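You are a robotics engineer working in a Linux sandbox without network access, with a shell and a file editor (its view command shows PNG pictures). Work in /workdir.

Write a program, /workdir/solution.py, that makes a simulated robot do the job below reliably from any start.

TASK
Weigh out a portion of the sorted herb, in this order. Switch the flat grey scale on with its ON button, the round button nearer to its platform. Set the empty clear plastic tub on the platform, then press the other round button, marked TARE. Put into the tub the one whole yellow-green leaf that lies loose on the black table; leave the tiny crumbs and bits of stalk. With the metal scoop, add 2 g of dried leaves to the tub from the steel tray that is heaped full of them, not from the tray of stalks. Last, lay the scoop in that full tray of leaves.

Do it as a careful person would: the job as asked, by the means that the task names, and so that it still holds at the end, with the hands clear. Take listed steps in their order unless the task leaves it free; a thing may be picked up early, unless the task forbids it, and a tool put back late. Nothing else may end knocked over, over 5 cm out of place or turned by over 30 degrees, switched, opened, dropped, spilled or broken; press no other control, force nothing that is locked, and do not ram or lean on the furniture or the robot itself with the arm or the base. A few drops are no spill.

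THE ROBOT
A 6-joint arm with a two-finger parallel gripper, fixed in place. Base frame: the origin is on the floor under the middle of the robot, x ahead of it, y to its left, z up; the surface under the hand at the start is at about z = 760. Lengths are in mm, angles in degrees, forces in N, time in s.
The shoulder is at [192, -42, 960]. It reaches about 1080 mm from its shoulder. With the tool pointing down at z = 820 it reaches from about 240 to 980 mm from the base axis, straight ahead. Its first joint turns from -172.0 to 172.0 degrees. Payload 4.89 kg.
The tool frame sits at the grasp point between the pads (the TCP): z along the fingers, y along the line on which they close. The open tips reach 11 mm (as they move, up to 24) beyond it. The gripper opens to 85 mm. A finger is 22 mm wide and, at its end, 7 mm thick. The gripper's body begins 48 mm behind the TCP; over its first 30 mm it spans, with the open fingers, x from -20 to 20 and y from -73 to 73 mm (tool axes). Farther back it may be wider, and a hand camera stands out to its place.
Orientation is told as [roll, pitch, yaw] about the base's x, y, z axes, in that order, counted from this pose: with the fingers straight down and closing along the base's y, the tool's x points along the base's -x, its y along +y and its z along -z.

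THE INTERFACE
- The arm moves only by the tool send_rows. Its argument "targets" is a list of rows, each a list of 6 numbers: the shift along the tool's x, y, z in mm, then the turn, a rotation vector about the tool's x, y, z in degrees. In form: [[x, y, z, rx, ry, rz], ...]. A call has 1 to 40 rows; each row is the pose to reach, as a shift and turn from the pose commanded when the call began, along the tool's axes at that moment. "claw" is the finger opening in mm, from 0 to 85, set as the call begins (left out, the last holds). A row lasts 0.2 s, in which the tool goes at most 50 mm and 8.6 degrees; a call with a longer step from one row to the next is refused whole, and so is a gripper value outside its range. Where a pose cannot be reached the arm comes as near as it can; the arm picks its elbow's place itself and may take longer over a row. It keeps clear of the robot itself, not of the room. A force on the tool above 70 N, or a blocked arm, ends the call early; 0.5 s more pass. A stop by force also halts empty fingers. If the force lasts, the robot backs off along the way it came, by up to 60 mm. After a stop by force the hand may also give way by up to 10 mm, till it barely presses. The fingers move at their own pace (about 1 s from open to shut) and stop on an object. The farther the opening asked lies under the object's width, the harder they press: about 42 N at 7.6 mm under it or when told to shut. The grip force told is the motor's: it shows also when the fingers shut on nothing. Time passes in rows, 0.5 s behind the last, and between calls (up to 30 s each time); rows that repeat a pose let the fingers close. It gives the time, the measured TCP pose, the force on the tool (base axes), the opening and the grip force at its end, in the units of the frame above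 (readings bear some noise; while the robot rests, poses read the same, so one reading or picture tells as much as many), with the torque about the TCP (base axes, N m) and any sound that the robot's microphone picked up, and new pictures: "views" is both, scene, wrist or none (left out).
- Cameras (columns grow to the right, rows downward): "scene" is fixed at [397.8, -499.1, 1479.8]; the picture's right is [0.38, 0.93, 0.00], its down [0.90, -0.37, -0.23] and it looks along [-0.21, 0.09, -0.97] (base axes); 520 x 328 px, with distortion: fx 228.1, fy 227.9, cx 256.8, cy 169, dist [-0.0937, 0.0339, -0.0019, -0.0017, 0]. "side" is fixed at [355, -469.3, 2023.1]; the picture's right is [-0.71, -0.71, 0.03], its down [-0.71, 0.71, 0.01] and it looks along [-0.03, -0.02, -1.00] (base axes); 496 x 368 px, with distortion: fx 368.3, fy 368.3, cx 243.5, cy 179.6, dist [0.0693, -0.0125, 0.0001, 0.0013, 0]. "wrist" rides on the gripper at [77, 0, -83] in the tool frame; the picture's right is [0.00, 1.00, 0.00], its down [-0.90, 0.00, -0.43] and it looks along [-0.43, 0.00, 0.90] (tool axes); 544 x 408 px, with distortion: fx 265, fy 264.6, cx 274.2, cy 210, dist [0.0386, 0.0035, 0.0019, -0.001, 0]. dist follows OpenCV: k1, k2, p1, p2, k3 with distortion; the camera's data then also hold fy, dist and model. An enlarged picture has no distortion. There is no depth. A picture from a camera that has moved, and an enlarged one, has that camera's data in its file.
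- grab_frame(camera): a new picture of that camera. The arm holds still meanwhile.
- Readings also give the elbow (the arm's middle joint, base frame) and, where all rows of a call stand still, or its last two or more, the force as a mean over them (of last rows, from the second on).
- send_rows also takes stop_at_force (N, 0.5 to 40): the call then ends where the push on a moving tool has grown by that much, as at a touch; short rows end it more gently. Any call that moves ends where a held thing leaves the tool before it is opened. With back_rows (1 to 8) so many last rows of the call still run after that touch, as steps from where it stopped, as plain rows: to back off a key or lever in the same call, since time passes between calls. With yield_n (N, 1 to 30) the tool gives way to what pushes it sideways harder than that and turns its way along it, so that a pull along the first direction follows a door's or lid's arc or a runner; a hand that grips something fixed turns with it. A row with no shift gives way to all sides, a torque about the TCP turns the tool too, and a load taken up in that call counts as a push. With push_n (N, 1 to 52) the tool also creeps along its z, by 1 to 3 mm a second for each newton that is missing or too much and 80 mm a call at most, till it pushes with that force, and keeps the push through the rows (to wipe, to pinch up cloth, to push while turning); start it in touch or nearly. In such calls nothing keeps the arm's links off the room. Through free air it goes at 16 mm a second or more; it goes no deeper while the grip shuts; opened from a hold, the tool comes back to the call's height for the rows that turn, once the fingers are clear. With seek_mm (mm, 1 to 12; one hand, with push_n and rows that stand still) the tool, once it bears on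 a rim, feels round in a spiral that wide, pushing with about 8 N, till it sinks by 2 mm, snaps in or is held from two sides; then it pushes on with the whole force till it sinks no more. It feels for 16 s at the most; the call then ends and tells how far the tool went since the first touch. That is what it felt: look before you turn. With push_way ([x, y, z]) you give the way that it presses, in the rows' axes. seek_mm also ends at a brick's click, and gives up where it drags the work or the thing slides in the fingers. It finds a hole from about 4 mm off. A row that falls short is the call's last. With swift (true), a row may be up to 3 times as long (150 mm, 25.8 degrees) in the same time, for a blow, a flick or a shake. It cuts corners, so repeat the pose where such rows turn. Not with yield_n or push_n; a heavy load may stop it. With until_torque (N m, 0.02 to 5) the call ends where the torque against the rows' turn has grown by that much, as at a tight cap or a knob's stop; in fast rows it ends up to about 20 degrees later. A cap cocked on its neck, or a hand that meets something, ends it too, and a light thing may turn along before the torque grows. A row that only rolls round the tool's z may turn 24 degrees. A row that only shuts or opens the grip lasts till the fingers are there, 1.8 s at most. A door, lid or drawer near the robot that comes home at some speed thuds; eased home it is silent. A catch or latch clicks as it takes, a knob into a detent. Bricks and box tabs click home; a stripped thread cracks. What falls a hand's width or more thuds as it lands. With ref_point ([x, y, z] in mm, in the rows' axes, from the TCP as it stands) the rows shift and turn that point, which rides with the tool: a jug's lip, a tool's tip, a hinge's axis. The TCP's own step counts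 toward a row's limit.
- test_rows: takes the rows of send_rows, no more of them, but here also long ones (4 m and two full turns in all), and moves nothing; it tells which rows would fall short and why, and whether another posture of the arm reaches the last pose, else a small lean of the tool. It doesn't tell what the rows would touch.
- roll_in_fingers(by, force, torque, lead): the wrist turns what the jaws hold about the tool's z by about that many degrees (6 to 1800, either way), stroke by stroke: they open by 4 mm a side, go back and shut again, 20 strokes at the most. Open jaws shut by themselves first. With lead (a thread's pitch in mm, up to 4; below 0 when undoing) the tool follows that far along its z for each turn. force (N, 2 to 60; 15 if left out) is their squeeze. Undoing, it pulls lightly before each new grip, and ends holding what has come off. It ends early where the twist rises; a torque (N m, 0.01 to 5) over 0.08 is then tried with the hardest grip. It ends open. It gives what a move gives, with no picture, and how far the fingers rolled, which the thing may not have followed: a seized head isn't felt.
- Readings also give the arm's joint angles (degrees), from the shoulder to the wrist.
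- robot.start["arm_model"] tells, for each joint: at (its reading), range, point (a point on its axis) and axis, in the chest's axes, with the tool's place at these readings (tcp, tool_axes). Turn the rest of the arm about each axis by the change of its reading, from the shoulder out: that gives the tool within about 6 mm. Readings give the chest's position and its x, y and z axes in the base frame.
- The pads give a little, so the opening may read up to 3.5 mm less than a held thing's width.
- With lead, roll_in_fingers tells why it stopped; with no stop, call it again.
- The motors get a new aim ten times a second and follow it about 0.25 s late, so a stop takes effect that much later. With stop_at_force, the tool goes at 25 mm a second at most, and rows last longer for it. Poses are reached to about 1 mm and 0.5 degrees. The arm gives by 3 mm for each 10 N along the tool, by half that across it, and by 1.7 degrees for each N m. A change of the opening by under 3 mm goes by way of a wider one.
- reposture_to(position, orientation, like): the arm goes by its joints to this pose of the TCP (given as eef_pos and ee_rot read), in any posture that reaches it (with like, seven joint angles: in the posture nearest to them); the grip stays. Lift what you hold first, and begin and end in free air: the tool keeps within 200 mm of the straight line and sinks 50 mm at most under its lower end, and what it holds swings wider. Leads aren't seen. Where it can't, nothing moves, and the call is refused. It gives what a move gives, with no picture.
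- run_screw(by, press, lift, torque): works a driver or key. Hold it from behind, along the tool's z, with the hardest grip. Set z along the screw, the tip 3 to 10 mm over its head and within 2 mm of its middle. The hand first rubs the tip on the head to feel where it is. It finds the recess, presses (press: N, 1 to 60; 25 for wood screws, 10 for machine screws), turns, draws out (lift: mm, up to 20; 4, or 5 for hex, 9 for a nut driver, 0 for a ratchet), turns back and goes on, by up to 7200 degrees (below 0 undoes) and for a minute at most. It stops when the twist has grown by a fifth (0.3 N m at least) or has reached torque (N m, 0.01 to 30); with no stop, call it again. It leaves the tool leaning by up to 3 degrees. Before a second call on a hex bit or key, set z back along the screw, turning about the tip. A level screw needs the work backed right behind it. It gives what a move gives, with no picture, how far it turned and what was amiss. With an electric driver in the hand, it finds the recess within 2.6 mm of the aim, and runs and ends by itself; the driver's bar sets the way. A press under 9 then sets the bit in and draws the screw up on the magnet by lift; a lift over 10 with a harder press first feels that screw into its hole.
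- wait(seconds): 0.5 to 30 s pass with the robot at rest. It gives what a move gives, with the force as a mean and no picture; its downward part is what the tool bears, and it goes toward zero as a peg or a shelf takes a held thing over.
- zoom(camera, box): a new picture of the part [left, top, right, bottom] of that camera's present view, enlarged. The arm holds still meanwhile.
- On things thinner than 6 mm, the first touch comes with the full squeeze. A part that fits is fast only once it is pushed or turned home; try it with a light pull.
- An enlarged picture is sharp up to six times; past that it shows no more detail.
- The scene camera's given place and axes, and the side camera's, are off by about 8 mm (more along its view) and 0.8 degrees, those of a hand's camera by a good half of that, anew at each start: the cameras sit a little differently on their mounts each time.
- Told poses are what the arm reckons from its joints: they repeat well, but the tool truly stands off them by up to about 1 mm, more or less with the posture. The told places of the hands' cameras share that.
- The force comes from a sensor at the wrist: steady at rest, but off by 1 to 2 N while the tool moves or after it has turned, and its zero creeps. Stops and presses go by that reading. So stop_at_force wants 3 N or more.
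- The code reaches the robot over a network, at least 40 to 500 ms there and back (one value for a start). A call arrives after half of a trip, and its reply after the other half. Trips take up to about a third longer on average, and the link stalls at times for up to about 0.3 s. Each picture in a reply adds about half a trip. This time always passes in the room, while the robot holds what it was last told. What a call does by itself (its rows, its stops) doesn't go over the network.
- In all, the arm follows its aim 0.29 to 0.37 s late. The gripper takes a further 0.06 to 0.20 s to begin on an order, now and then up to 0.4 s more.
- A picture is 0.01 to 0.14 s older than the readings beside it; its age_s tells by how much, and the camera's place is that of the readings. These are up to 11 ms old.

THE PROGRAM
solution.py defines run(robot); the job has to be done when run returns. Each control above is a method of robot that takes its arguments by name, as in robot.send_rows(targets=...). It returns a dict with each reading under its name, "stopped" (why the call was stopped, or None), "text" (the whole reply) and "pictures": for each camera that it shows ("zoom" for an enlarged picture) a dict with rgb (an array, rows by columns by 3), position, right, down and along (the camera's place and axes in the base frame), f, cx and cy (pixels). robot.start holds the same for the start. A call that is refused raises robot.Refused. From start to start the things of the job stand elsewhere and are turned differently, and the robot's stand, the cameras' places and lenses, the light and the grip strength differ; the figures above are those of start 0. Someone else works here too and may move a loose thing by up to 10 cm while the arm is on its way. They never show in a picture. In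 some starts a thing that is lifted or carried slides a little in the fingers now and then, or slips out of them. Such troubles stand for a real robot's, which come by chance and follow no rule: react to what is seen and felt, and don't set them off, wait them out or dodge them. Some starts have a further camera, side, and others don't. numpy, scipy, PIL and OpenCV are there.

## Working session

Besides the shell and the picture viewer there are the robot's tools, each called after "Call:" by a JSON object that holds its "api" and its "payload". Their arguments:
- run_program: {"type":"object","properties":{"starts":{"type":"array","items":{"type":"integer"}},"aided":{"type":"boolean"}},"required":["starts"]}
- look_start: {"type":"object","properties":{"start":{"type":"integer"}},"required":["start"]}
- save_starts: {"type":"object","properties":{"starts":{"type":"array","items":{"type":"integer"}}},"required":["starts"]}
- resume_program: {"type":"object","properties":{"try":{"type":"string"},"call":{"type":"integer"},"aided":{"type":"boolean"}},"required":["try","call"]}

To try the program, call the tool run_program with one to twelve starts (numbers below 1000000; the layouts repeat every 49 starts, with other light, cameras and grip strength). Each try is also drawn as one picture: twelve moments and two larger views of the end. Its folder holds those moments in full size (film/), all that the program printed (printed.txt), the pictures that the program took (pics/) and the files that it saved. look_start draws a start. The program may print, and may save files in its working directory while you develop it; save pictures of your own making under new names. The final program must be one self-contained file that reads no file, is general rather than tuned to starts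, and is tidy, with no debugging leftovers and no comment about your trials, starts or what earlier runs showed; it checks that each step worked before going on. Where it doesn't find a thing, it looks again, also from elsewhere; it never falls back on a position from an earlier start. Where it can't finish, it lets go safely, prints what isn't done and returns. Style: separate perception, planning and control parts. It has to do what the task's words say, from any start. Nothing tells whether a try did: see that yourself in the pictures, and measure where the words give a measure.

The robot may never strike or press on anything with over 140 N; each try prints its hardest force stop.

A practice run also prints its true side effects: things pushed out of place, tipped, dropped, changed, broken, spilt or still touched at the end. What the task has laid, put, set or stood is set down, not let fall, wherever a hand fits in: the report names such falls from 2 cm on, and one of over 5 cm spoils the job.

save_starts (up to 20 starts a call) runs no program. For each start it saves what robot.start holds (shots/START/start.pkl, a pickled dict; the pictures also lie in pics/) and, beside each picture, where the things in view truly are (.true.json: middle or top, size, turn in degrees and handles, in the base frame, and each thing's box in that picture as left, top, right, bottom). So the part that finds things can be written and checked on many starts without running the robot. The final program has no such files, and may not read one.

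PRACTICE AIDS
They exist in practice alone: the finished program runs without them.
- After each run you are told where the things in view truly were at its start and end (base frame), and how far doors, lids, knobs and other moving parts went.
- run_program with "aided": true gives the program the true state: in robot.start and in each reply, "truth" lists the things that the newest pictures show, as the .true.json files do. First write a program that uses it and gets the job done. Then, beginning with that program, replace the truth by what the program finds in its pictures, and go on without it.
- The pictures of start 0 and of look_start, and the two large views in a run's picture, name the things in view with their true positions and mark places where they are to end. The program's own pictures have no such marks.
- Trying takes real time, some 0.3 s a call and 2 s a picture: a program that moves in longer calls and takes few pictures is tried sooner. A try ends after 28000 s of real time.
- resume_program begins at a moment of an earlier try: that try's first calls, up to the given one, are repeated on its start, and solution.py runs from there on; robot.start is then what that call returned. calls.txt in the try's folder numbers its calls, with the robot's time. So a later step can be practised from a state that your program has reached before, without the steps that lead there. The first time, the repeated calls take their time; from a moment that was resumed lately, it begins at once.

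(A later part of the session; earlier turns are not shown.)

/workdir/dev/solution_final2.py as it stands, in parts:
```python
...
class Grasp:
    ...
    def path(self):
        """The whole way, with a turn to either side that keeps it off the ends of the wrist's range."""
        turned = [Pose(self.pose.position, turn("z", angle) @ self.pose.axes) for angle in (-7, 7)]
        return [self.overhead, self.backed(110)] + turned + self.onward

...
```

View /tmp/ends0.png

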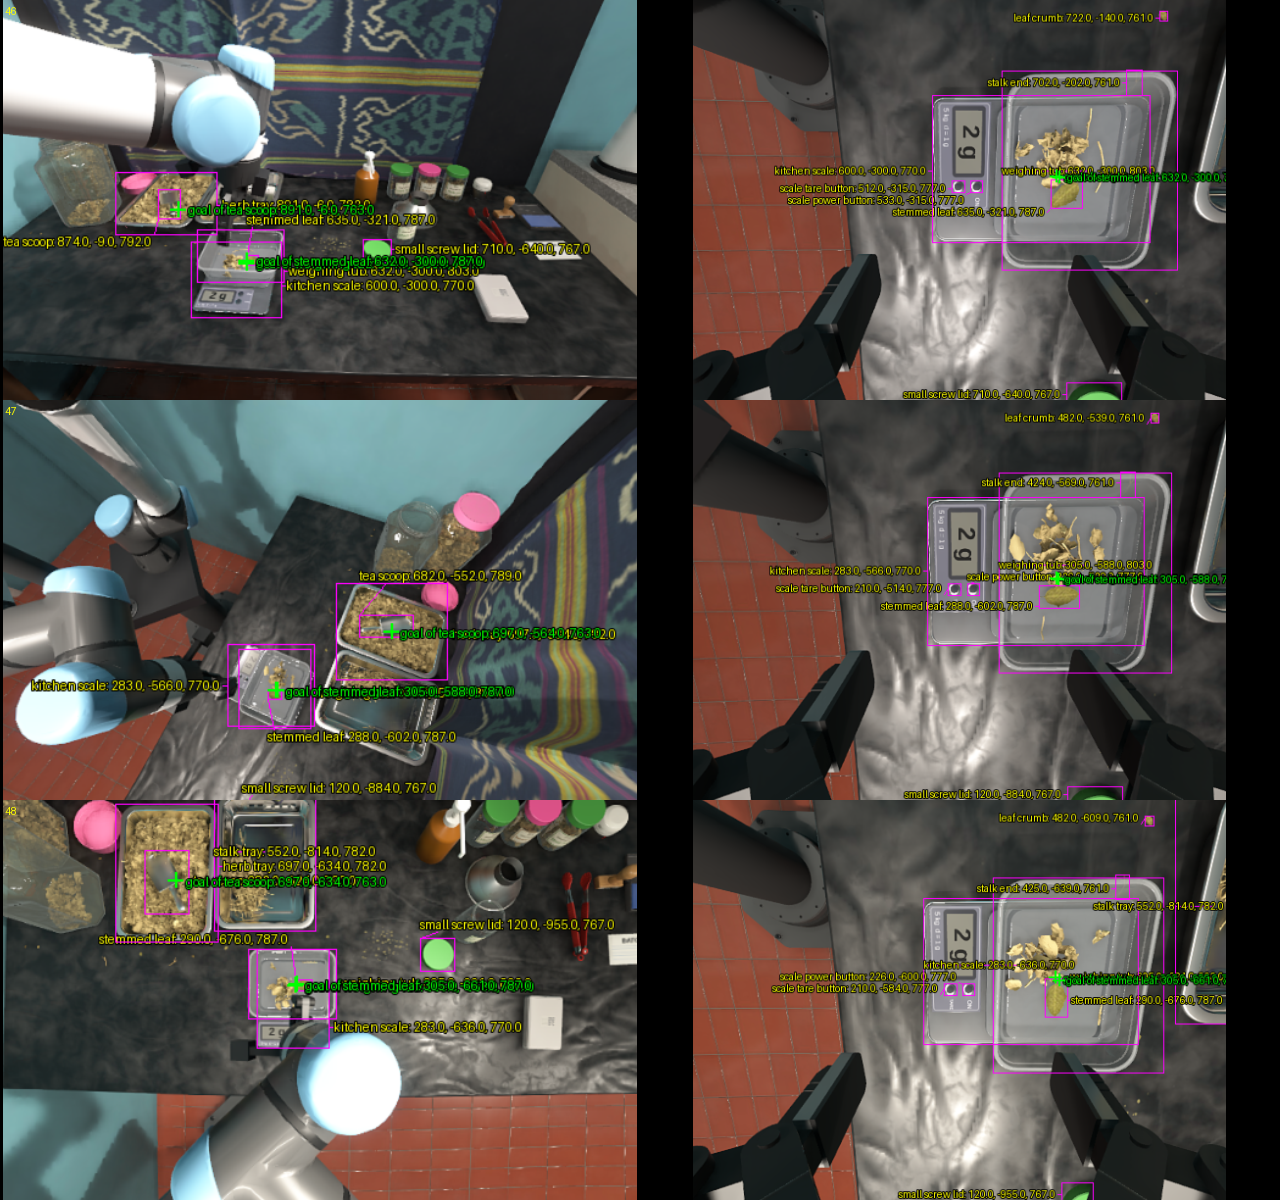

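View /tmp/ends1.png

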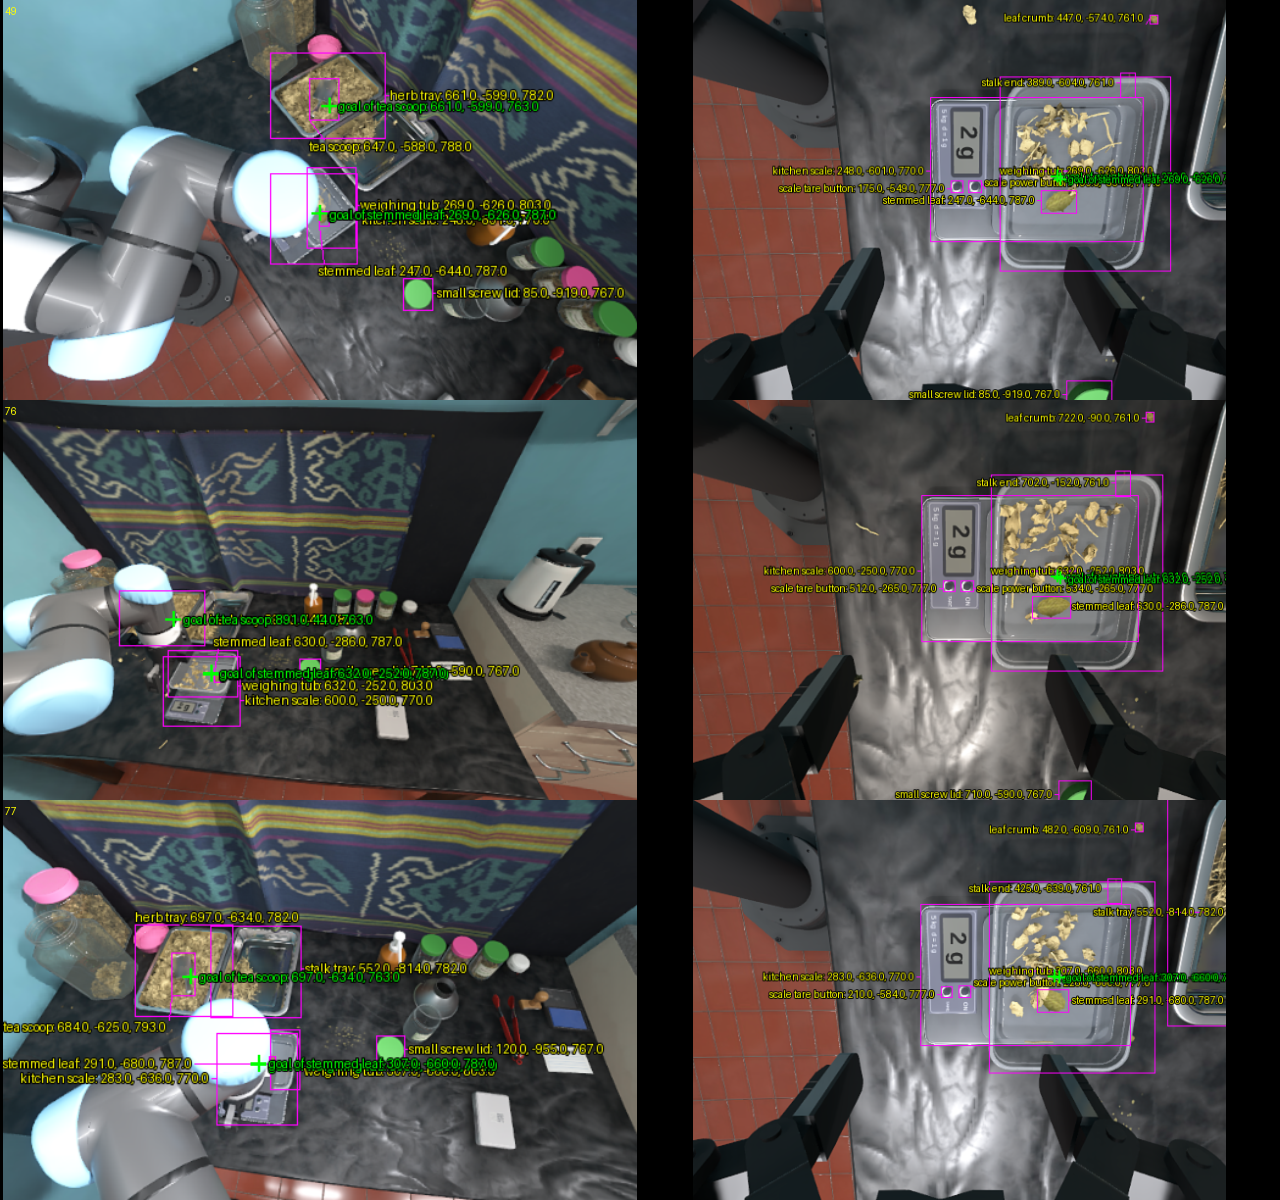

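View /tmp/ends2.png

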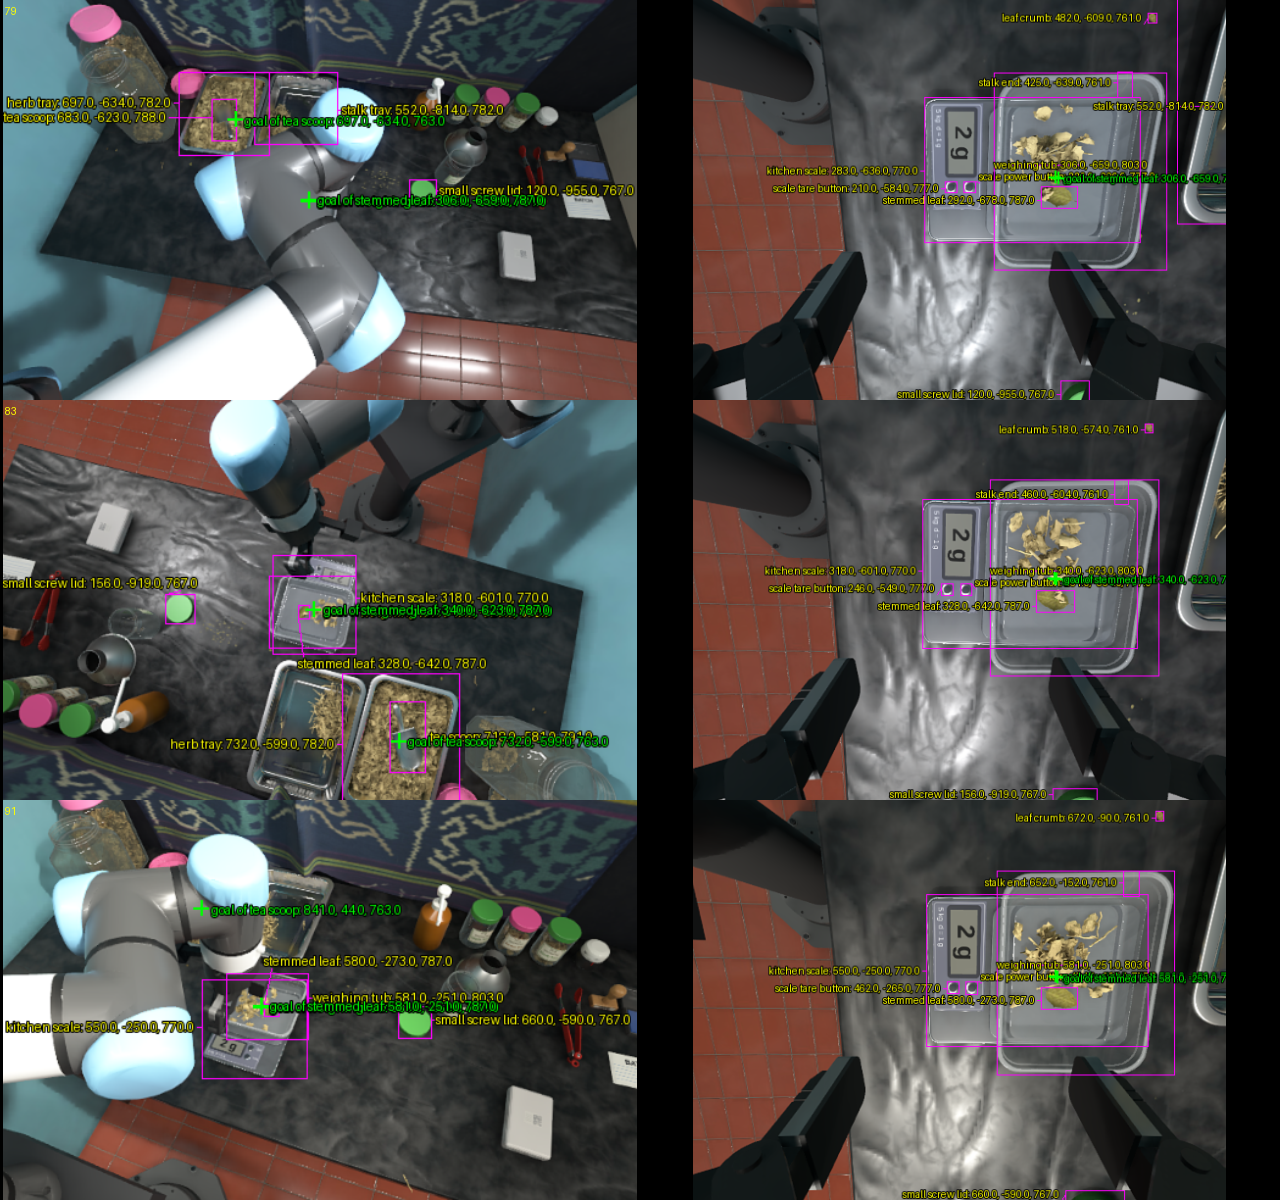

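View /tmp/endz.png

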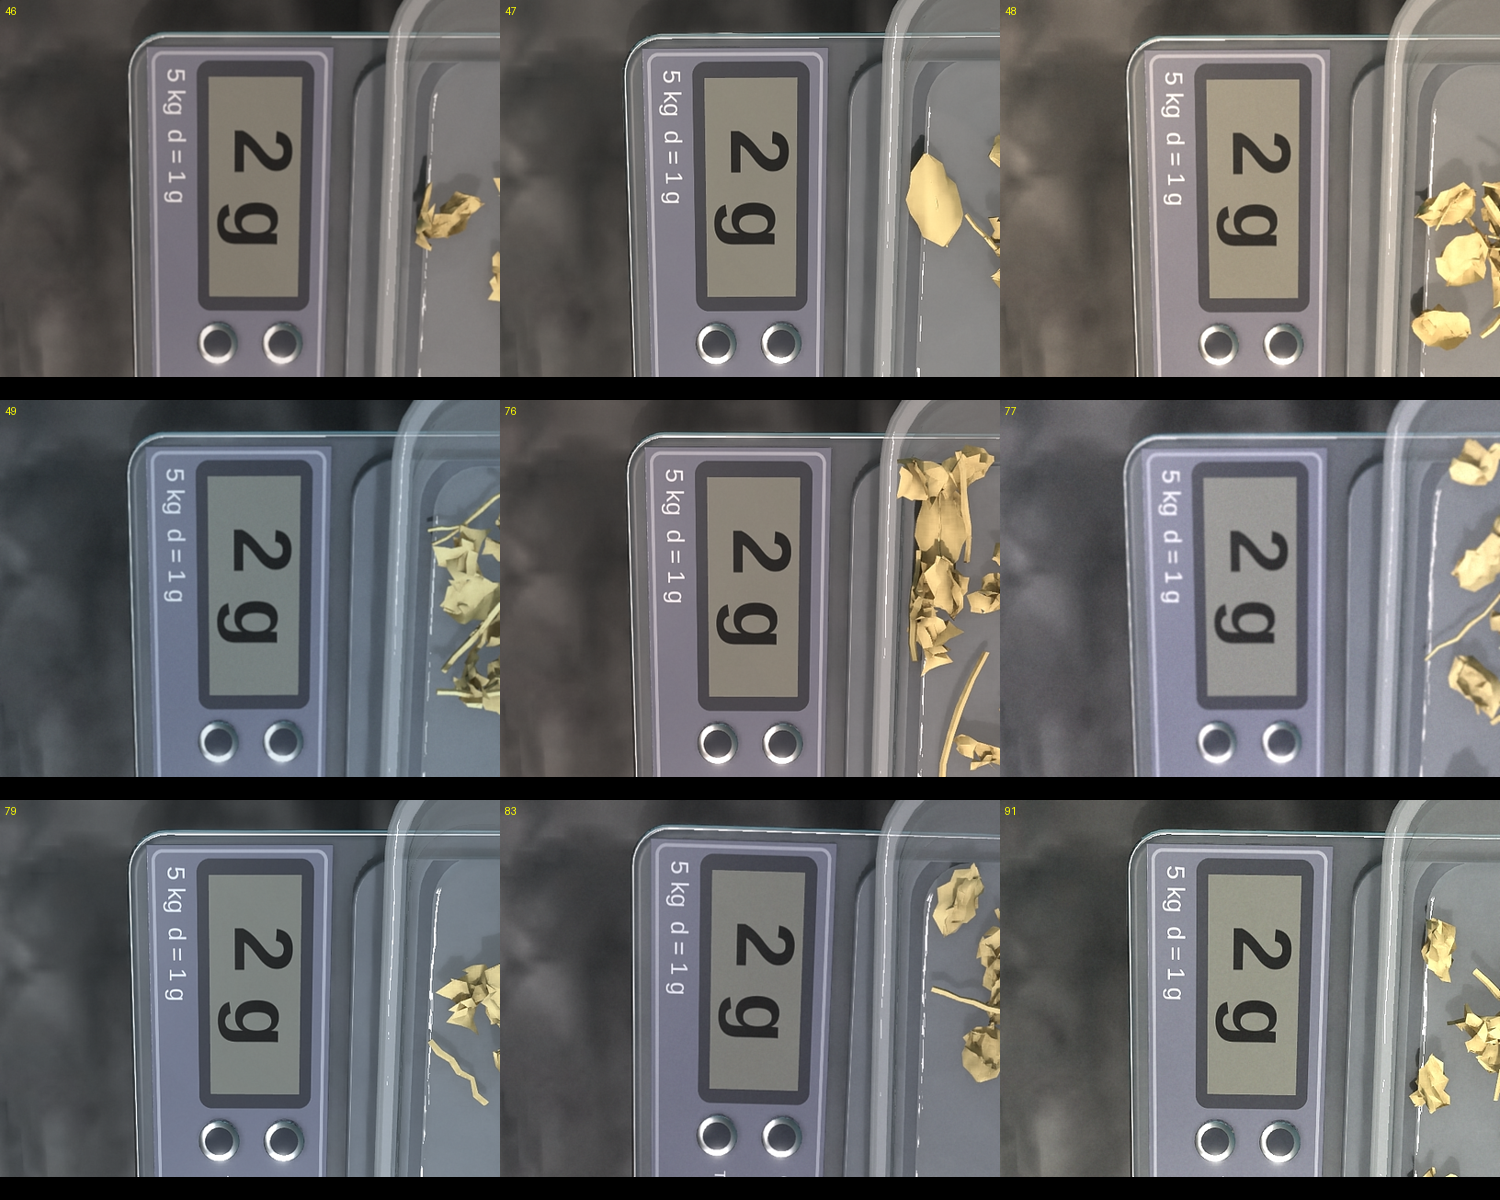

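```bash
cd /workdir && sed -n 1,459p src/d_planning.py
```

```text
# ======================================================================================================
# Planning
# ======================================================================================================

def twist_between(begin, end):
    """The turn about the vertical from one pose to another, the short way round."""
    quaternion = Rotation.from_matrix(end.axes @ begin.axes.T).as_quat()
    return wrap(2 * np.degrees(np.arctan2(quaternion[2], quaternion[3])))


def glide(begin, end, speed=45.0, spin=8.0, pivot=(0, 0, 0), long_way=False, ease=False):
    """Poses after `begin` up to `end`, `speed` mm and `spin` degrees apart; the tool's `pivot` goes straight."""
    twist = twist_between(begin, end)
    swing = Rotation.from_matrix(turn("z", -twist) @ end.axes @ begin.axes.T).as_rotvec()
    if long_way:
        twist -= np.copysign(360.0, twist)
    first, last = begin.at(pivot), end.at(pivot)
    angle = np.hypot(twist, np.degrees(np.linalg.norm(swing)))
    way = np.linalg.norm(last - first) + np.radians(angle) * np.linalg.norm(pivot)
    count = max(1, int(np.ceil(max(way / speed, angle / spin) * (np.pi / 2 if ease else 1))))
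    parts = np.arange(1, count + 1) / count
    poses = []
    for part in (1 - np.cos(np.pi * parts)) / 2 if ease else parts:
        axes = turn("z", twist * part) @ Rotation.from_rotvec(swing * part).as_matrix() @ begin.axes
        poses.append(Pose(first + (last - first) * part - axes @ pivot, axes))
    return poses


def sketch(begin, end, long_way=False):
    """A way in few poses, enough to test it."""
    return glide(begin, end, speed=250, spin=35, long_way=long_way)


def viewpoints(point, heading, distance):
    """Tool poses from which the hand's camera sees a point above the fingers, the most wanted first."""
    sight = turn("y", -12.5) @ UP
    for swerve in (0, 30, -30, 60, -60):
        for lean in (12.5, 0, -12, -25):
            axes = tool_axes(heading + swerve, lean)
            yield Pose(point - axes @ (sight * distance + LENS_IN_TOOL), axes)


@dataclass
class Block:
    """The room that a thing takes up above the table, in its own frame; with a wall it is open inside."""
    place: Place
    x: tuple
    y: tuple
    height: float
    rounding: float = 10.0
    wall: float = np.inf
    taper: float = 0.0

    def beside(self, points):
        """How far points lie outside the footprint."""
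        local = Place(self.place.x, self.place.y, yaw=self.place.yaw).local(points)
        beyond = np.abs(local[..., :2] - [np.mean(self.x), np.mean(self.y)])
        beyond -= np.array([np.ptp(self.x), np.ptp(self.y)]) / 2 - self.rounding
        return np.linalg.norm(np.maximum(beyond, 0), axis=-1) + np.minimum(beyond.max(axis=-1), 0) - self.rounding

    def gaps(self, points):
        above = points[..., 2] - TABLE_Z - self.height
        beside = self.beside(points) - self.taper * np.minimum(above, 0)
        return np.maximum.reduce([beside, -beside - self.wall, above])


def clearance(points, blocks):
    return min((float(block.gaps(points).min()) for block in blocks), default=np.inf)


def room_round(point, blocks):
    return min(float(block.beside(point)) for block in blocks)


def scale_block(scale):
    return Block(scale, (-148, 85), (-83, 83), PLATFORM_HEIGHT)


def tub_block(tub):
    return Block(tub, (-74, 74), (-94, 94), tub.z - TABLE_Z + TUB_HEIGHT, 24, wall=7, taper=0.3)


def tray_block(tray):
    return Block(tray, (-160, 160), (-113, 113), 45, 30, wall=17)


def scoop_blocks(scoop):
    return [Block(scoop, (0, 102), (-30, 30), 35), Block(scoop, (-67, 0), (-11, 11), 33)]


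def hand_points(opening):
    """Points on the outside of the gripper and its camera, in the tool frame."""
    half = opening / 2
    depths, thick = (-200, -100, -71, -27, 2, 24), (50, 45, 20, 17, 11, 11)
    wide = (50, 50, 71, half + 33, half + 15, half + 7)
    rings = [box_corners(np.interp(z, depths, thick) * np.linspace(-1, 1, 3),
                         np.interp(z, depths, wide) * np.linspace(-1, 1, 9), (z,)) for z in range(24, -201, -8)]
    return np.vstack(rings + [box_corners((50, 75, 100), (-30, 0, 30), (-68, -105))])


class Jaws(NamedTuple):
    """Openings of the fingers: to get round a thing, to squeeze it, and between which it is held well."""
    wide: float
    asked: float
    least: float
    most: float


ON_TUB_WALL = Jaws(38, 0, 2, 14)
ACROSS_LEAF, ALONG_LEAF = Jaws(43, 20, 24.7, 28), Jaws(62, 40, 42.2, 46)
SHUT = Jaws(0, 0, 0, 0)
ON_HANDLE, ON_BOWL = Jaws(34, 0, 12, 24), Jaws(78, 0, 50, 66)


def above_table(pose, jaws, gap):
    """The pose, raised where need be so that the closed fingers keep a gap to the table."""
    half = jaws.least / 2 + 7
    tips = pose.at(box_corners((-11, 11), (-half, half), (finger_reach(jaws.least),)))
    return pose.shifted(UP * max(TABLE_Z + gap - tips[:, 2].min(), 0))


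@dataclass
class Grasp:
    """How to take a thing, and where to carry it. The hand may be stopped `spare` mm short of the pose."""
    pose: Pose
    jaws: Jaws
    back: np.ndarray
    onward: list
    cost: float = 0.0
    spare: float = 0.0

    def backed(self, distance):
        return self.pose.shifted(self.back * distance)

    @property
    def overhead(self):
        return Pose(self.pose.position + UP * 150, tool_axes(heading_of(self.pose.axes[:, 0])))

    @property
    def path(self):
        """The whole way, with a turn to either side that keeps it off the ends of the wrist's range."""
        turned = [Pose(self.pose.position, turn("z", angle) @ self.pose.axes) for angle in (-7, 7)]
        return [self.overhead, self.backed(110)] + turned + self.onward

    def is_like(self, pose):
        return np.linalg.norm(self.pose.position - pose.position) < 14 and angle_between(self.pose.axes, pose.axes) < 14

    def following(self, old, new):
        """The same grasp on a thing that has been seen a little off its old place."""
        change = Place(*new.origin, new.yaw).pose @ Place(*old.origin, old.yaw).pose.inverse
        return replace(self, pose=change @ self.pose, back=change.axes @ self.back)


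def cheapest_first(grasps):
    return sorted(grasps, key=lambda grasp: grasp.cost)


def tub_grasps(tub, scale):
    """Pinches of a wall of the tub, each with the way to the platform; walls toward the robot come first.

    The way is so high that a tub which tilts in the fingers still clears the scale.
    """
    grasps = []
    for wall in (0, 90, 180, 270):
        grip = toward(wall) * (TUB_HALF[wall // 90 % 2] - 3.3) + UP * TUB_HEIGHT
        for side in (-1, 1):
            hold = Pose(grip, tool_axes(wall + 90 * side, 0, 13 * side))
            pose = tub.pose @ hold
            for yaw in (scale.yaw, scale.yaw + 180):
                goal = Place(scale.x, scale.y, TABLE_Z + PLATFORM_HEIGHT, yaw).pose @ hold
                above = goal.shifted(UP * (60 if tub.distance(scale) > 40 else 40))
                lifted = Pose(np.r_[pose.position[:2], max(above.position[2], pose.position[2] + 25)], pose.axes)
                cost = (scale.local(pose.position)[0] + 0.3 * scale.local(goal.position)[0]
                        + 0.4 * abs(wrap(yaw - tub.yaw)) + 20 * (wall % 180 > 0) + 5 * side)
                onward = [lifted] + sketch(lifted, above) + [goal]
                grasps.append(Grasp(pose, ON_TUB_WALL, -pose.axes[:, 2], onward, cost))
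    return cheapest_first(grasps)


def free_spot(scale):
    """Open table beside the scale, where the scoop can be turned round or laid down."""
    return Place(*scale.at([-50, 280, 0])[:2], TABLE_Z + SCOOP_DEPTH, scale.yaw + 90)


def leaf_pinches():
    """Each pinch is (jaws, skew, lean, offset, cost). A slanting one turns the leaf and grips it or drives it on."""
    for lean, offset in product((0, 8, -8, 15, -15), (0, 4, -4, 8, -8)):
        cost = 0.25 * lean ** 2 + 3 * abs(offset)
        for skew in (0, 12, -12):
            yield ACROSS_LEAF, skew, lean, offset, cost + abs(skew)
        for skew in (0, 8, -8):
            yield ALONG_LEAF, 90 + skew, lean, offset, cost + 45 + 2 * abs(skew)
        for skew in (25, -25, 40, -40, 55, -55, 70, -70):
            span = np.hypot(LEAF_WIDTH * np.cos(np.radians(skew)), LEAF_LENGTH * np.sin(np.radians(skew)))
            yield ACROSS_LEAF._replace(wide=span + 16, most=46), skew, lean, offset, cost + 60 + abs(skew)


def leaf_grasps(leaf, tub, blocks, failed):
    """Pinches of the leaf, each with the way into the tub. Those like a `failed` pose come later, and so do
    those that would squeeze the leaf toward the tub."""
    outward = toward(heading_of(leaf.origin - tub.origin)) * (tub_block(tub).beside(leaf.origin) < 50)
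    over_rim, over_floor = tub.z - TABLE_Z + TUB_HEIGHT + 3, tub.z - TABLE_Z + 9
    grasps = []
    for (jaws, skew, lean, offset, cost), about in product(leaf_pinches(), (0, 180)):
        heading = leaf.yaw + about + skew
        axes, spot = tool_axes(heading, lean), leaf.origin + toward(heading) * offset
        pose = above_table(Pose(spot - axes @ [-0.35 * lean, 0, 22], axes), jaws, 3)
        room = clearance(pose.at(hand_points(jaws.wide)), blocks)
        if room <= 1:
            continue
        across = (tub.at([0, -22, 0]) - spot) * [1, 1, 0]
        onward = [pose.shifted(25 * outward + UP * 12), pose.shifted(25 * outward + UP * over_rim),
                  pose.shifted(across + UP * over_rim), pose.shifted(across + UP * over_floor)]
        cost += (12 * max(0, 5 - room) + 4 * max(0, (spot - leaf.origin) @ outward)
                 + 0.05 * abs(wrap(heading - tub.yaw - 150))
                 + 50 * sum(abs(wrap(twist_between(pose, other), 180)) < 14 for other in failed))
        grasps.append(Grasp(pose, jaws, -axes[:, 2], onward, cost))
    return cheapest_first(grasps)[:40]


def is_hemmed_in(leaf, grasps, blocks):
    """Whether the leaf lies so close to other things that only awkward pinches are left."""
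    return room_round(leaf.origin, blocks) < 45 and not (grasps and grasps[0].cost < 70)


def leaf_strokes(leaf, blocks):
    """Ways for the shut fingertips to draw the leaf into the open: each is (above, just over it, the stroke)."""
    headings = sorted(range(0, 360, 20), key=lambda heading: -room_round(leaf.origin + toward(heading) * 50, blocks))
    for heading, offset, lean, side in product(headings[:4], (-5, 0, 5, 10), (0, 12, 24, 32), (1, -1)):
        axes, stroke = tool_axes(heading + 90 - 90 * side, -side * lean), toward(heading) * 40
        tip = axes @ [side * min(0.6 * lean, 10), 0, finger_reach(0)]
        pose = above_table(Pose(leaf.origin + toward(heading) * offset - tip, axes), SHUT, 3)
        if min(clearance(pose.shifted(part * stroke).at(hand_points(0)), blocks) for part in (0, 0.5, 1)) > 2:
            yield pose.shifted(-100 * axes[:, 2]), pose.shifted(UP * 9), stroke


WORKING_LEAN = 42.0
WORKING_GRIP = Pose(np.array([21.0, 0.0, 0.0]), tool_axes(0, WORKING_LEAN))
FIT_TO_DIG, FIT_TO_POUR = 1.0, 1.6


def handle_grip(scoop, lean, skew, tilt, raised):
    """The tool's pose on the scoop's handle, just behind the back plate."""
    behind = 5 + 23.5 * abs(np.sin(np.radians(lean))) + 11 * np.cos(np.radians(lean))
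    frame = turn("ZYX", [scoop.yaw + skew, scoop.pitch, tilt])
    spot = scoop.at([-behind, 0, SCOOP_NECK[2]]) + (6 + raised) * frame[:, 2]
    return above_table(Pose(spot, frame @ tool_axes(0, lean)), ON_HANDLE, 2)


def bowl_grip(scoop, along, about):
    """The tool's pose straight over the two rims of the scoop's bowl."""
    frame = turn("ZYX", [scoop.yaw, scoop.pitch, wrap(scoop.roll, 180)])
    return above_table(Pose(scoop.at([along, 0, 0]) + 7 * frame[:, 2], frame @ tool_axes(about)), ON_BOWL, 4)


def working_grip(scoop, skew=0.0):
    """The tool's pose square on the rims at the back of the bowl, leaning along the handle, which lies under it."""
    frame = turn("ZYX", [scoop.yaw + skew, scoop.pitch, np.clip(wrap(scoop.roll), -15, 15)])
    return above_table(Pose(scoop.origin, frame) @ WORKING_GRIP, ON_BOWL, 1.5)


def scoop_grips(scoop):
    """Each grip is (pose, jaws, cost). Only the working grip, which costs least, can dig."""
    if abs(wrap(scoop.roll)) < 23 and -22 < scoop.pitch < 10:
        for skew in (0, 5, -5):
            yield working_grip(scoop, skew), ON_BOWL, 4 * abs(skew)
    for skew, raised in product((0, 6, -6, 12, -12), (0, 6, 12)):
        for lean, tilt, cost in ((0, 0, 200), (0, 20, 250), (0, -20, 250), (-20, 0, 300)):
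            yield handle_grip(scoop, lean, skew, tilt, raised), ON_HANDLE, cost + 3 * abs(skew) + 12 * raised
    if abs(wrap(scoop.roll, 180)) < 45:
        for (along, cost), about in product(((24, 0), (40, 20), (10, 30)), (0, 180)):
            yield bowl_grip(scoop, along, about), ON_BOWL, (330 if is_upturned(scoop) else 150) + cost + about / 4


def scoop_grasps(scoop, scale, blocks):
    """Grips on the scoop, each with the way to open table: the one to work with, else one to move it first."""
    def stays_over_bench(pose):
        wrist = pose.at([0, 0, -300])
        from_scale = np.linalg.norm(scale.local(wrist)[:2])
        return from_scale < max(460, scoop.distance(scale) + 60) and np.hypot(*wrist[:2]) > 300

    solids = [replace(block, wall=np.inf) for block in blocks]
    grasps = []
    for pose, jaws, cost in scoop_grips(scoop):
        room = clearance(pose.at(hand_points(jaws.wide)), blocks)
        if room <= 0:
            continue
        flat = replace(scoop, pitch=0, roll=0)
        parked = free_spot(scale).pose @ flat.pose.inverse @ pose
        held = np.vstack([(pose.inverse @ scoop.pose).at(SCOOP_POINTS), hand_points(jaws.most)])
        for long_way in (False, True):
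            for lift in (25, 50, 85):
                lifted = pose.shifted(UP * lift)
                above = parked.shifted(UP * (lift + max(pose.position[2] - parked.position[2], 0)))
                way = glide(lifted, above, 30, 12, long_way=long_way)
                if lift == 85 or min(clearance(step.at(held), solids) for step in [lifted] + way) > 12:
                    break
            if all(stays_over_bench(step) for step in [lifted] + way):
                grasps.append(Grasp(pose, jaws, UP, [lifted] + sketch(lifted, above, long_way),
                                    cost + 30 * max(0, 7 - room) + 10 * long_way, spare=11))
    return cheapest_first(grasps)


def rolling_over(scale):
    """From an upright grip on the handle: the hand rolls so far that an upturned scoop tips onto its bowl."""
    spot = scale.at([-130, 260, 0])
    rolled = tool_axes(scale.yaw + 90, 0, 75)
    return [Pose(spot + UP * 110, tool_axes(scale.yaw + 90)), Pose(spot + UP * 110, rolled),
            Pose(spot + UP * 56, rolled)]


def points_ahead(hold):
    """Whether the scoop points away from the hand's camera side and is right side up, as in the working grip."""
    return angle_between(hold.axes, WORKING_GRIP.inverse.axes) < 70


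def strayed(hold):
    """How far the scoop sits from the working grip, as a share of the slide or turn with which it can still dig."""
    spin = Rotation.from_matrix(WORKING_GRIP.axes @ hold.axes).as_rotvec(degrees=True)
    slide = hold.inverse.position - WORKING_GRIP.position
    return float(np.abs(np.r_[spin / (14, 13, 8), slide / (14, 8, 9)]).max())


class Scooping:
    """Ways for the tool that holds the scoop, told by where the scoop's lip is and how far it points down."""

    DIG_PITCH = 34.0
    DIG_HEADING, EMPTY_HEADING = 70.0, 165.0
    POUR_HEADINGS = (115.0, 130.0, 100.0)
    LEAN_RANGE = (-72.0, 50.0)

    def __init__(self, hold):
        self.lip = hold.at(SCOOP_LIP)
        self.lean = float(np.degrees(np.arctan2(hold.axes[2, 0], hold.axes[0, 0])))

    def pose(self, frame, lip, pitch, heading):
        axes = tool_axes(frame.yaw + heading, np.clip(self.lean - pitch, *self.LEAN_RANGE))
        return Pose(frame.at(lip) - axes @ self.lip, axes)

    def through(self, begin, frame, *legs):
        """Each leg is (lip, pitch, heading, mm a row)."""
        poses = [begin]
        for lip, pitch, heading, speed in legs:
            poses += glide(poses[-1], self.pose(frame, lip, pitch, heading), speed, min(7.0, 1.5 + speed / 4),
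                           self.lip, ease=speed > 30)
        return poses[1:]

    def over_tray(self, begin, tray, side=0):
        """To the place above the heap; from low down, first straight up to above the tray's rim."""
        lip = tray.local(begin.at(self.lip))
        rising = [(np.r_[lip[:2], 75], -5, heading_of(begin.axes[:, 0]) - tray.yaw, 20)] * bool(lip[2] < 60)
        return self.through(begin, tray, *rising, ([-50 + 15 * side, 30, 105], -5, self.DIG_HEADING, 25))

    def dig(self, begin, tray, spot, height):
        """Slices along the blade down to `height` at a spot of the heap, and comes up with the bowl level.

        Leaves that are pressed under the lip, or pushed far by it, stay hooked on it.
        """
        def leg(along, level, pitch, speed):
            return np.r_[spot, level] + toward(self.DIG_HEADING) * along, pitch, self.DIG_HEADING, speed

        entry = -4 - (46 - height) / np.tan(np.radians(self.DIG_PITCH))
        return self.through(begin, tray, leg(entry, 80, 22, 30), leg(entry, 46, self.DIG_PITCH, 20),
                            leg(-4, height, self.DIG_PITCH, 6), leg(0, height, self.DIG_PITCH - 3, 7),
                            leg(8, 55, 0, 6), ([-50, 35, 100], -15, self.DIG_HEADING, 20))

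    def empty(self, begin, tray):
        """Tips the bowl out over the heap, with the hand swung toward the robot and away from the tall jar."""
        return self.through(begin, tray, ([-50, -25, 70], self.lean - 5, 80, 22),
                            ([-50, -25, 65], self.lean + 25, self.EMPTY_HEADING, 22),
                            ([-40, -25, 69], 120, self.EMPTY_HEADING, 22))

    def come_up(self, begin, tray):
        return self.through(begin, tray, ([-50, -25, 65], self.lean + 25, self.EMPTY_HEADING, 22),
                            ([-50, -25, 70], self.lean - 5, 80, 22))

    def hover(self, begin, scale, speed):
        """Level over the tub, where the camera sees the display beside the scoop."""
        return self.through(begin, scale, ([0, 15, 115], -3, 88, speed))

    def tip_out(self, begin, scale, heading):
        """Tips the bowl past upright, with its lip just over the middle of the tub."""
        return self.through(begin, scale, ([0, 12, 88], 35, heading, 22), ([0, 7, 72], 65, heading, 22),
                            ([0, 0, 72], 112, heading, 22))

    def tip_back(self, begin, scale, heading):
        return self.through(begin, scale, ([0, 0, 88], 60, heading, 25))

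    def park(self, begin, scale):
        """Up clear of things, then over to the free spot and down to just above the table."""
        here, spot = scale.local(begin.at(self.lip)), np.array([-50, 380, 42])
        height = here[2] if np.linalg.norm(here[:2] - spot[:2]) < 60 else max(here[2], 110)
        rising = glide(begin, begin.shifted(UP * (height - here[2])), 20)
        return rising + self.through(rising[-1], scale, (np.r_[spot[:2], height], 0, 90, 25), (spot, 0, 90, 15))

    def lay(self, begin, tray):
        """Level over the heap, with the handle and the fingers inside the tray's rim."""
        return self.through(begin, tray, ([55, 42, 105], 0, 30, 35), ([55, 42, 48], 0, 30, 20))


# A scoop that tilts in the fingers sinks at its back and keeps its lip in place, so digs go by the grip as taken.
DIGGING = Scooping(WORKING_GRIP.inverse)


def shaking(pose, size):
    """To and fro along the level line in which the scoop points."""
    offset = toward(heading_of(pose.axes[:, 1]) + 90) * size
    return [pose.shifted(offset * sign) for sign in (1, -1, 1, -1, 1, -1, 0)]


def thickest_spot(points, avoid):
    """Where points lie closest together, at least a hand's pinch away from a spot if that can be."""
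    points = points[::7]
    if not len(points):
        raise StepFailed("no leaves were seen in the tub")
    apart = np.linalg.norm(points[:, None] - points, axis=2)
    clear = np.linalg.norm(points - avoid, axis=1).clip(max=42)
    return points[np.argmax((apart < 13).sum(axis=1) + 10 * clear)]


def pinch_in_tub(tub, spot):
    """The tool's pose just over the tub's floor for a pinch at a spot; the fingers close along the tub."""
    x, y = np.clip(tub.local(spot)[:2], (-42, -32), (42, 32))
    return Pose(tub.at([x, y, 36]), tool_axes(tub.yaw + 180))


class Portion:
    """Tells how much may still be added, from the area that each load of leaves has covered on the scoop.

    The display rounds to whole grams and shows anything under two as zero, so it hides how near the goal is.
    """

    GRAMS = 2
    WHOLE_LEAF_MASS = 0.15
    LEAST_LOAD_PER_GRAM, SMALL_LOAD = 1050.0, 420.0

    def __init__(self):
        self.most_in_tub = self.WHOLE_LEAF_MASS

    def add(self, load):
        self.most_in_tub += load / self.LEAST_LOAD_PER_GRAM

    def note(self, shown):
        self.most_in_tub = float(np.clip(self.most_in_tub, shown - 0.5, max(shown, 1) + 0.5))

    @property
    def largest_load(self):
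        return (self.GRAMS + 0.42 - self.most_in_tub) * self.LEAST_LOAD_PER_GRAM

    @property
    def has_room(self):
        return self.largest_load > self.SMALL_LOAD


def dig_height(load):
    """The height of the lip with which a dig takes up somewhat less than a load."""
    return float(np.interp(load, (0, 500, 950, 1500, 2100), (27, 21, 16, 12, 8)))
```

```bash
cd /workdir && sed -n 1,186p src/f_job.py; sed -n 85,174p src/e_control.py; cat tools/mkstate2.py; cat build.sh; ls dev
```

```text
# ======================================================================================================
# The job
# ======================================================================================================

TRIES = 8
MOST_LOADS = 16
MOST_SECONDS = 2400
BENCH = ([-90, -250, 0], [-90, 90, 0], [-90, 380, 0], [-90, -450, 0], [60, 200, 0])
DIG_SPOTS = ([-55, 45], [-5, 45], [-95, 45], [-30, 30], [-75, 30], [20, 35])


class Bench:
    """What is known of the things on the table, and the looks that keep it up to date."""

    def __init__(self, eye):
        self.eye = eye
        self.scale = self.tub = self.leaf = self.scoop = self.grey = None
        self.trays = []
        self.scoop_astray = False

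    @property
    def tray(self):
        return self.trays[0]

    def blocks(self, with_tub=True):
        tub = [tub_block(self.tub)] if self.tub and with_tub else []
        return [scale_block(self.scale)] + [tray_block(tray) for tray in self.trays] + tub

    def taken(self, point):
        return room_round(point, self.blocks()) < 0

    def survey(self, start):
        if not any(self.study_scale(guess) for guess in self.scale_guesses(start)):
            raise StepFailed("the scale was not found")
        self.seek_trays()

    def scale_guesses(self, start):
        """Places at which the scale may be: from the first pictures, then from looking round with the hand."""
        arm = self.eye.arm
        views = [View(picture) for name, picture in start["pictures"].items() if name != "wrist"] + [self.eye.view()]
        guesses = best_first(filter(None, (find_scale(view, view.on_table(), 750) for view in views)))
        arm.rise_clear(TABLE_Z + 360, guesses[0].origin if guesses else views[0].on_table().origin)
        lookout = arm.pose
        yield from guesses
        for heading in (180, 120, 60, 0, 240, 300):
            arm.rise_to(lookout.position[2])
            if arm.travel(Pose(lookout.position, tool_axes(heading, -15)), views="wrist"):
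                view = self.eye.view()
                yield from filter(None, [find_scale(view, view.on_table(), 500, z=10)])

    def study_scale(self, scale):
        """Looks at the scale from three sides, which also shows how the hand's camera sits on its mount."""
        views, sightings = [], []
        for heading, distance in ((180, 450), (270, 320), (180, 320), (90, 320), (90, 230)):
            view = self.eye.look_at(np.r_[scale.at([-31, 0, 0])[:2], TABLE_Z], scale.yaw + heading, distance)
            found = view and find_scale(view, scale, 130, z=10)
            if found and found.distance(scale) > 40:
                views, sightings = [], []
            if found:
                views, sightings, scale = views + [view], sightings + [found], found
            elif not views:
                return False
        mount, scale = calibrate(views, sightings)
        if len(views) < 3 or scale.score < 0.5:
            return False
        self.eye.mount, self.scale, self.grey = mount, scale, platform_colour(views, scale)
        return True

    def seek_trays(self):
        for spot, heading in (([170, 200, 0], 180), ([170, 300, 0], 150), ([170, 0, 0], 180), ([0, 0, 0], 180)):
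            view = self.eye.look_at(self.scale.at(spot), self.scale.yaw + heading, 470)
            trays = find_trays(view, self.grey) if view else []
            if trays and trays[0].score > 0.7:
                self.trays = [tray.turned_like(self.scale) for tray in trays]
                return
        raise StepFailed("the tray of leaves was not found")

    def sweep(self):
        for heading in (180, 130, 230):
            for spot in BENCH:
                view = self.eye.look_at(self.scale.at(spot), self.scale.yaw + heading, 480, claw=85)
                if view:
                    yield view

    def seek(self, name, find, last):
        """Finds a thing from close above: where it was last seen, else anywhere on the bench."""
        def confirmed(place):
            outward = toward(heading_of(place.origin - self.scale.origin))
            for heading, aside in ((180, 0), (130, 0), (180, 110)):
                spot = np.r_[place.origin[:2], TABLE_Z] + outward * aside
                view = self.eye.look_at(spot, self.scale.yaw + heading, 320, claw=85)
                found = view and find(view, place, 170)
                if found:
                    return found
            return None

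        place = last and confirmed(last)
        if place:
            return place
        for view in self.sweep():
            place = find(view, view.on_table(), 350)
            place = place and confirmed(place)
            if place:
                return place
        raise StepFailed(f"the {name} was not found")

    def find_leaf(self, view, near, reach):
        leaf = find_leaf(view, near, reach, self.grey)
        return leaf if leaf and room_round(leaf.origin, self.blocks(with_tub=False)) > 0 else None

    def find_scoop(self, view, near, reach):
        return find_scoop(view, near, reach, self.taken)

    def study_scoop(self, near):
        """Looks from three sides for what is most like the scoop near a place, however it lies there."""
        for half, reach in ((190, 170), (125, 70)):
            spot, views = np.r_[near.at([20, 0, 0])[:2], TABLE_Z + 30], []
            for heading, side in ((180, 180), (120, 60), (120, 300)):
                view = self.eye.look_at(spot + toward(self.scale.yaw + side) * 45, self.scale.yaw + heading, 330,
                                        claw=85)
                if view:
                    views.append(self.eye.enlarged(view, spot, half).dim_plants(self.grey))
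            near = find_fallen_scoop(views, near, reach) if views else None
            if near is None:
                return None
        return near

    def seek_scoop(self, last):
        """Finds the scoop; one that has fallen or been tipped over need not lie flat on the table."""
        if not self.scoop_astray:
            with suppress(StepFailed):
                self.scoop = self.seek("scoop", self.find_scoop, last)
                return self.scoop
        spots = ([0, 0, 0], [100, 200, 0], [220, 290, 0], [-80, 280, 0], [0, -190, 0], [230, 40, 0], [-200, 80, 0])
        places = sorted((Place(*self.scale.at(spot)) for spot in spots), key=(last or self.scale).distance)
        likely = []
        for near in [last] * bool(last) + places:
            likely += filter(None, [self.study_scoop(near)])
            if accepted(likely, 0.48):
                break
        scoop = accepted(likely, 0.42)
        if scoop is None:
            raise StepFailed("the scoop was not found")
        self.scoop, self.scoop_astray = scoop, not lies_flat(scoop) or self.taken(scoop.origin)
        return scoop

    def follow_scoop(self, view, near, reach):
        seen = None if self.scoop_astray else self.find_scoop(view, near, reach)
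        return seen or accepted([refine([view.dim_plants(self.grey)], scoop_outline(near), near, (5, 3, 2, 1.5))], 0.4)

    def check_scale(self, view):
        if not display_in_place(view, self.scale):
            self.scale = self.seek("scale", find_scale, self.scale)
            raise Mishap("the scale was not where it had been")

    def follow_scale(self, view):
        if not display_in_place(view, self.scale):
            self.scale = find_scale(view, self.scale, 130) or self.scale

    def tub_is_on_platform(self):
        offset = self.scale.local(self.tub.origin)
        return (np.abs(offset[:2]).max() < 10 and abs(offset[2] - PLATFORM_HEIGHT) < 6
                and abs(wrap(self.tub.yaw - self.scale.yaw, 180)) < 7)

    def herb_in_tub(self):
        view = self.eye.look_at(self.tub.origin, self.scale.yaw + 90, 280, claw=85)
        if view is None:
            raise StepFailed("the tub is out of reach")
        return herb_in_tub(self.eye.enlarged(view, self.tub.origin, 110), self.tub, self.grey)

    def reading_in(self, view):
        return read_display(self.eye.enlarged(view, self.scale.at(DISPLAY_MIDDLE), 62), self.scale)

    def reading(self, view=None):
        """What the display shows, in the given view if that can be, else from right above it."""
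        for heading in (None, 90, 140, 200):
            if heading:
                view = self.eye.look_at(self.scale.at(DISPLAY_MIDDLE), self.scale.yaw + heading, 300)
                if view:
                    self.follow_scale(view)
            shown = self.reading_in(view) if view else None
            if shown is not None:
                return shown
        raise StepFailed("the display could not be read")
        raise Mishap("what the fingers held slipped out of them")

    def _nearest_on(self, path):
        nearest = []
        for begin, end in zip(path, path[1:]):
            step = end.position - begin.position
            part = np.clip((self.pose.position - begin.position) @ step / max(step @ step, 1e-9), 0, 1)
            nearest.append(Pose(begin.position + step * part, end.axes))
        return min(nearest, key=lambda pose: np.linalg.norm(pose.position - self.pose.position))

    def move(self, *goals, speed=45.0, spin=8.0, **options):
        poses = [self.pose]
        for goal in goals:
            poses += glide(poses[-1], goal, speed, spin)
        return self.follow(poses[1:], **options)

    def travel(self, goal, *onward, **options):
        """Goes through free air to a pose from which `onward` can follow; returns False if there is no way."""
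        begin, long_way = self.pose, self.way_round(goal, *onward)
        try:
            return long_way is not None and self.follow(glide(begin, goal, long_way=long_way), **options)
        except FellShort:
            self.follow(glide(self.pose, begin, long_way=long_way and self.way_round(begin)))
            return False

    def shift(self, offset, **options):
        return self.move(self.pose.shifted(offset), **options)

    def rise_to(self, height, **options):
        if self.pose.position[2] < height:
            self.shift(UP * (height - self.pose.position[2]), **options)

    def rise_clear(self, height, goal):
        """Rises; where the robot's own frame is in the way, the hand first swings on toward a goal."""
        swing = wrap(heading_of(goal) - heading_of(self.pose.position))
        for angle in np.copysign(np.arange(0, 41, 8), swing):
            swung = Pose(turn("z", angle) @ self.pose.position, self.pose.axes)
            raised = swung.shifted(UP * max(height - swung.position[2], 0))
            if self.can_follow([swung, raised]):
                return self.move(swung, raised)
        return False

    def touch(self, offset, force, speed=2.0):
        """Moves slowly by at most `offset`; returns whether the tool met something."""
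        return not self.shift(offset, speed=speed, stop_at_force=force)

    def wipe(self, offset, force):
        """Presses down on what the tool touches, and slides on with that force."""
        poses = [self.pose] * 4 + glide(self.pose, self.pose.shifted(offset), 6)
        self.follow(poses, push_n=force, push_way=(-UP @ self.pose.axes).tolist())

    def grip(self, opening):
        self.follow([self.pose] * 2, claw=opening)
        return self.width

    def pause(self, seconds):
        self.reply = self.robot.wait(seconds=seconds)


class Eye:
    """The camera on the hand."""

    def __init__(self, arm):
        self.arm = arm
        self.mount = np.zeros(6)

    def _view(self, picture):
        return View(picture, pose_of(self.arm.reply), self.arm.width, self.mount)

    def view(self):
        """The picture that came with the last move, or else a new one."""
        picture = self.arm.reply["pictures"].get("wrist")
        return self._view(picture) if picture else self.fresh_view()

    def fresh_view(self):
        return self._view(self.arm.robot.grab_frame(camera="wrist")["pictures"]["wrist"])

    def enlarged(self, view, point, half):
        """A new, enlarged picture of what lies within `half` mm of a point in the present view."""
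        middle, extent = view.project(point), np.array([4 / 3, 1]) * half / view.mm_per_pixel(point)
        box = np.r_[np.clip(middle - extent, 0, view.size - 40), np.clip(middle + extent, 40, view.size)]
        return self._view(self.arm.robot.zoom(camera="wrist", box=[int(edge) for edge in box])["pictures"]["zoom"])

    def look_at(self, point, heading, distance, **options):
        """Brings the camera over a point and returns the view; None if the arm gets nowhere near."""
        self.arm.rise_to(TABLE_Z + 130)
        for pose in viewpoints(point, heading, distance):
            if self.arm.travel(pose, views="wrist", **options):
                return self.view()
        return None
__name__='x'
exec(open('/workdir/tools/t_cal.py').read())
run='runs/'+sys.argv[1]; L=open(f'{run}/log.txt').read(); m=re.findall(r' p(\d+)   calibrate = \[(\[.*?\]),P\((-?\d+),(-?\d+),0 y(-?\d+).*',L)[-1]
n=int(m[0]); ps=sorted(glob.glob(f'{run}/pics/*_wrist.png'))[n-4:n+1]; V=[load(p) for p in ps]; sc=Place(float(m[2]),float(m[3]),yaw=float(m[4]))
mount,sc=calibrate(V,[find_scale(v,sc,130,z=10) for v in V]); grey=platform_colour(V,sc)
tr=re.findall(r'P\((-?\d+),(-?\d+),0 y(-?\d+)',re.search('find_trays = .*',L)[0])
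open('/workdir/dev/st.py','w').write(f'''
_steps=Job.steps.fget
def _restore(s):
    b=s.bench; s.eye.mount=np.array({mount.round(3).tolist()}); b.grey=np.array({grey.tolist()}); b.scale=Place({sc.x:.1f},{sc.y:.1f},yaw={sc.yaw:.2f})
    b.trays=[Place(x,y,yaw=a).turned_like(b.scale) for x,y,a in {[tuple(map(float,t)) for t in tr]}]; b.tub=replace(b.scale,z=781.)
    {sys.argv[4] if len(sys.argv)>4 else 'pass'}
Job.steps=property(lambda s:(("state",lambda:_restore(s)),)+_steps(s)[{sys.argv[2]}:{sys.argv[3]}])
''')
#!/bin/sh
cd /workdir; cat src/*.py $(for f in "$@"; do echo dev/$f.py; done) > solution.py; python3 -m py_compile solution.py && wc -l solution.py
aid.py
aid2.py
c1.py
c2.py
e1.py
e10.py
e11.py
e12.py
e13.py
e14.py
e15.py
e16.py
e2.py
e3.py
e4.py
e5.py
e6.py
e7.py
e8.py
e9.py
inj.py
lib0.py
old_control.py
r1.py
r2.py
r3.py
s7.py
solution_final1.py
solution_final2.py
src_021
src_024
src_032
src_035
src_040
src_046
src_053
src_059
st.py
x1.py
x10.py
x11.py
x12.py
x2.py
x3.py
x4.py
x5.py
x6.py
x7.py
x8.py
x9.py
```

```bash
cd /workdir && python3 - <<'E'
import glob,os
from PIL import Image, ImageDraw
fs=[f for f in sorted(glob.glob('runs/059_start81/pics/*.png')) if int(os.path.basename(f)[:3])>=95]
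print(len(fs))
W,H=213,160; C=9
im=Image.new('RGB',(W*C,H*((len(fs)+C-1)//C)))
for i,f in enumerate(fs):
    g=Image.open(f).convert('RGB'); g.thumbnail((W,H)); ImageDraw.Draw(g).text((3,3),os.path.basename(f)[:5],fill='red')
    im.paste(g,(W*(i%C),H*(i//C)))
im.save('/tmp/m81.png')
E
```

```text
80
```

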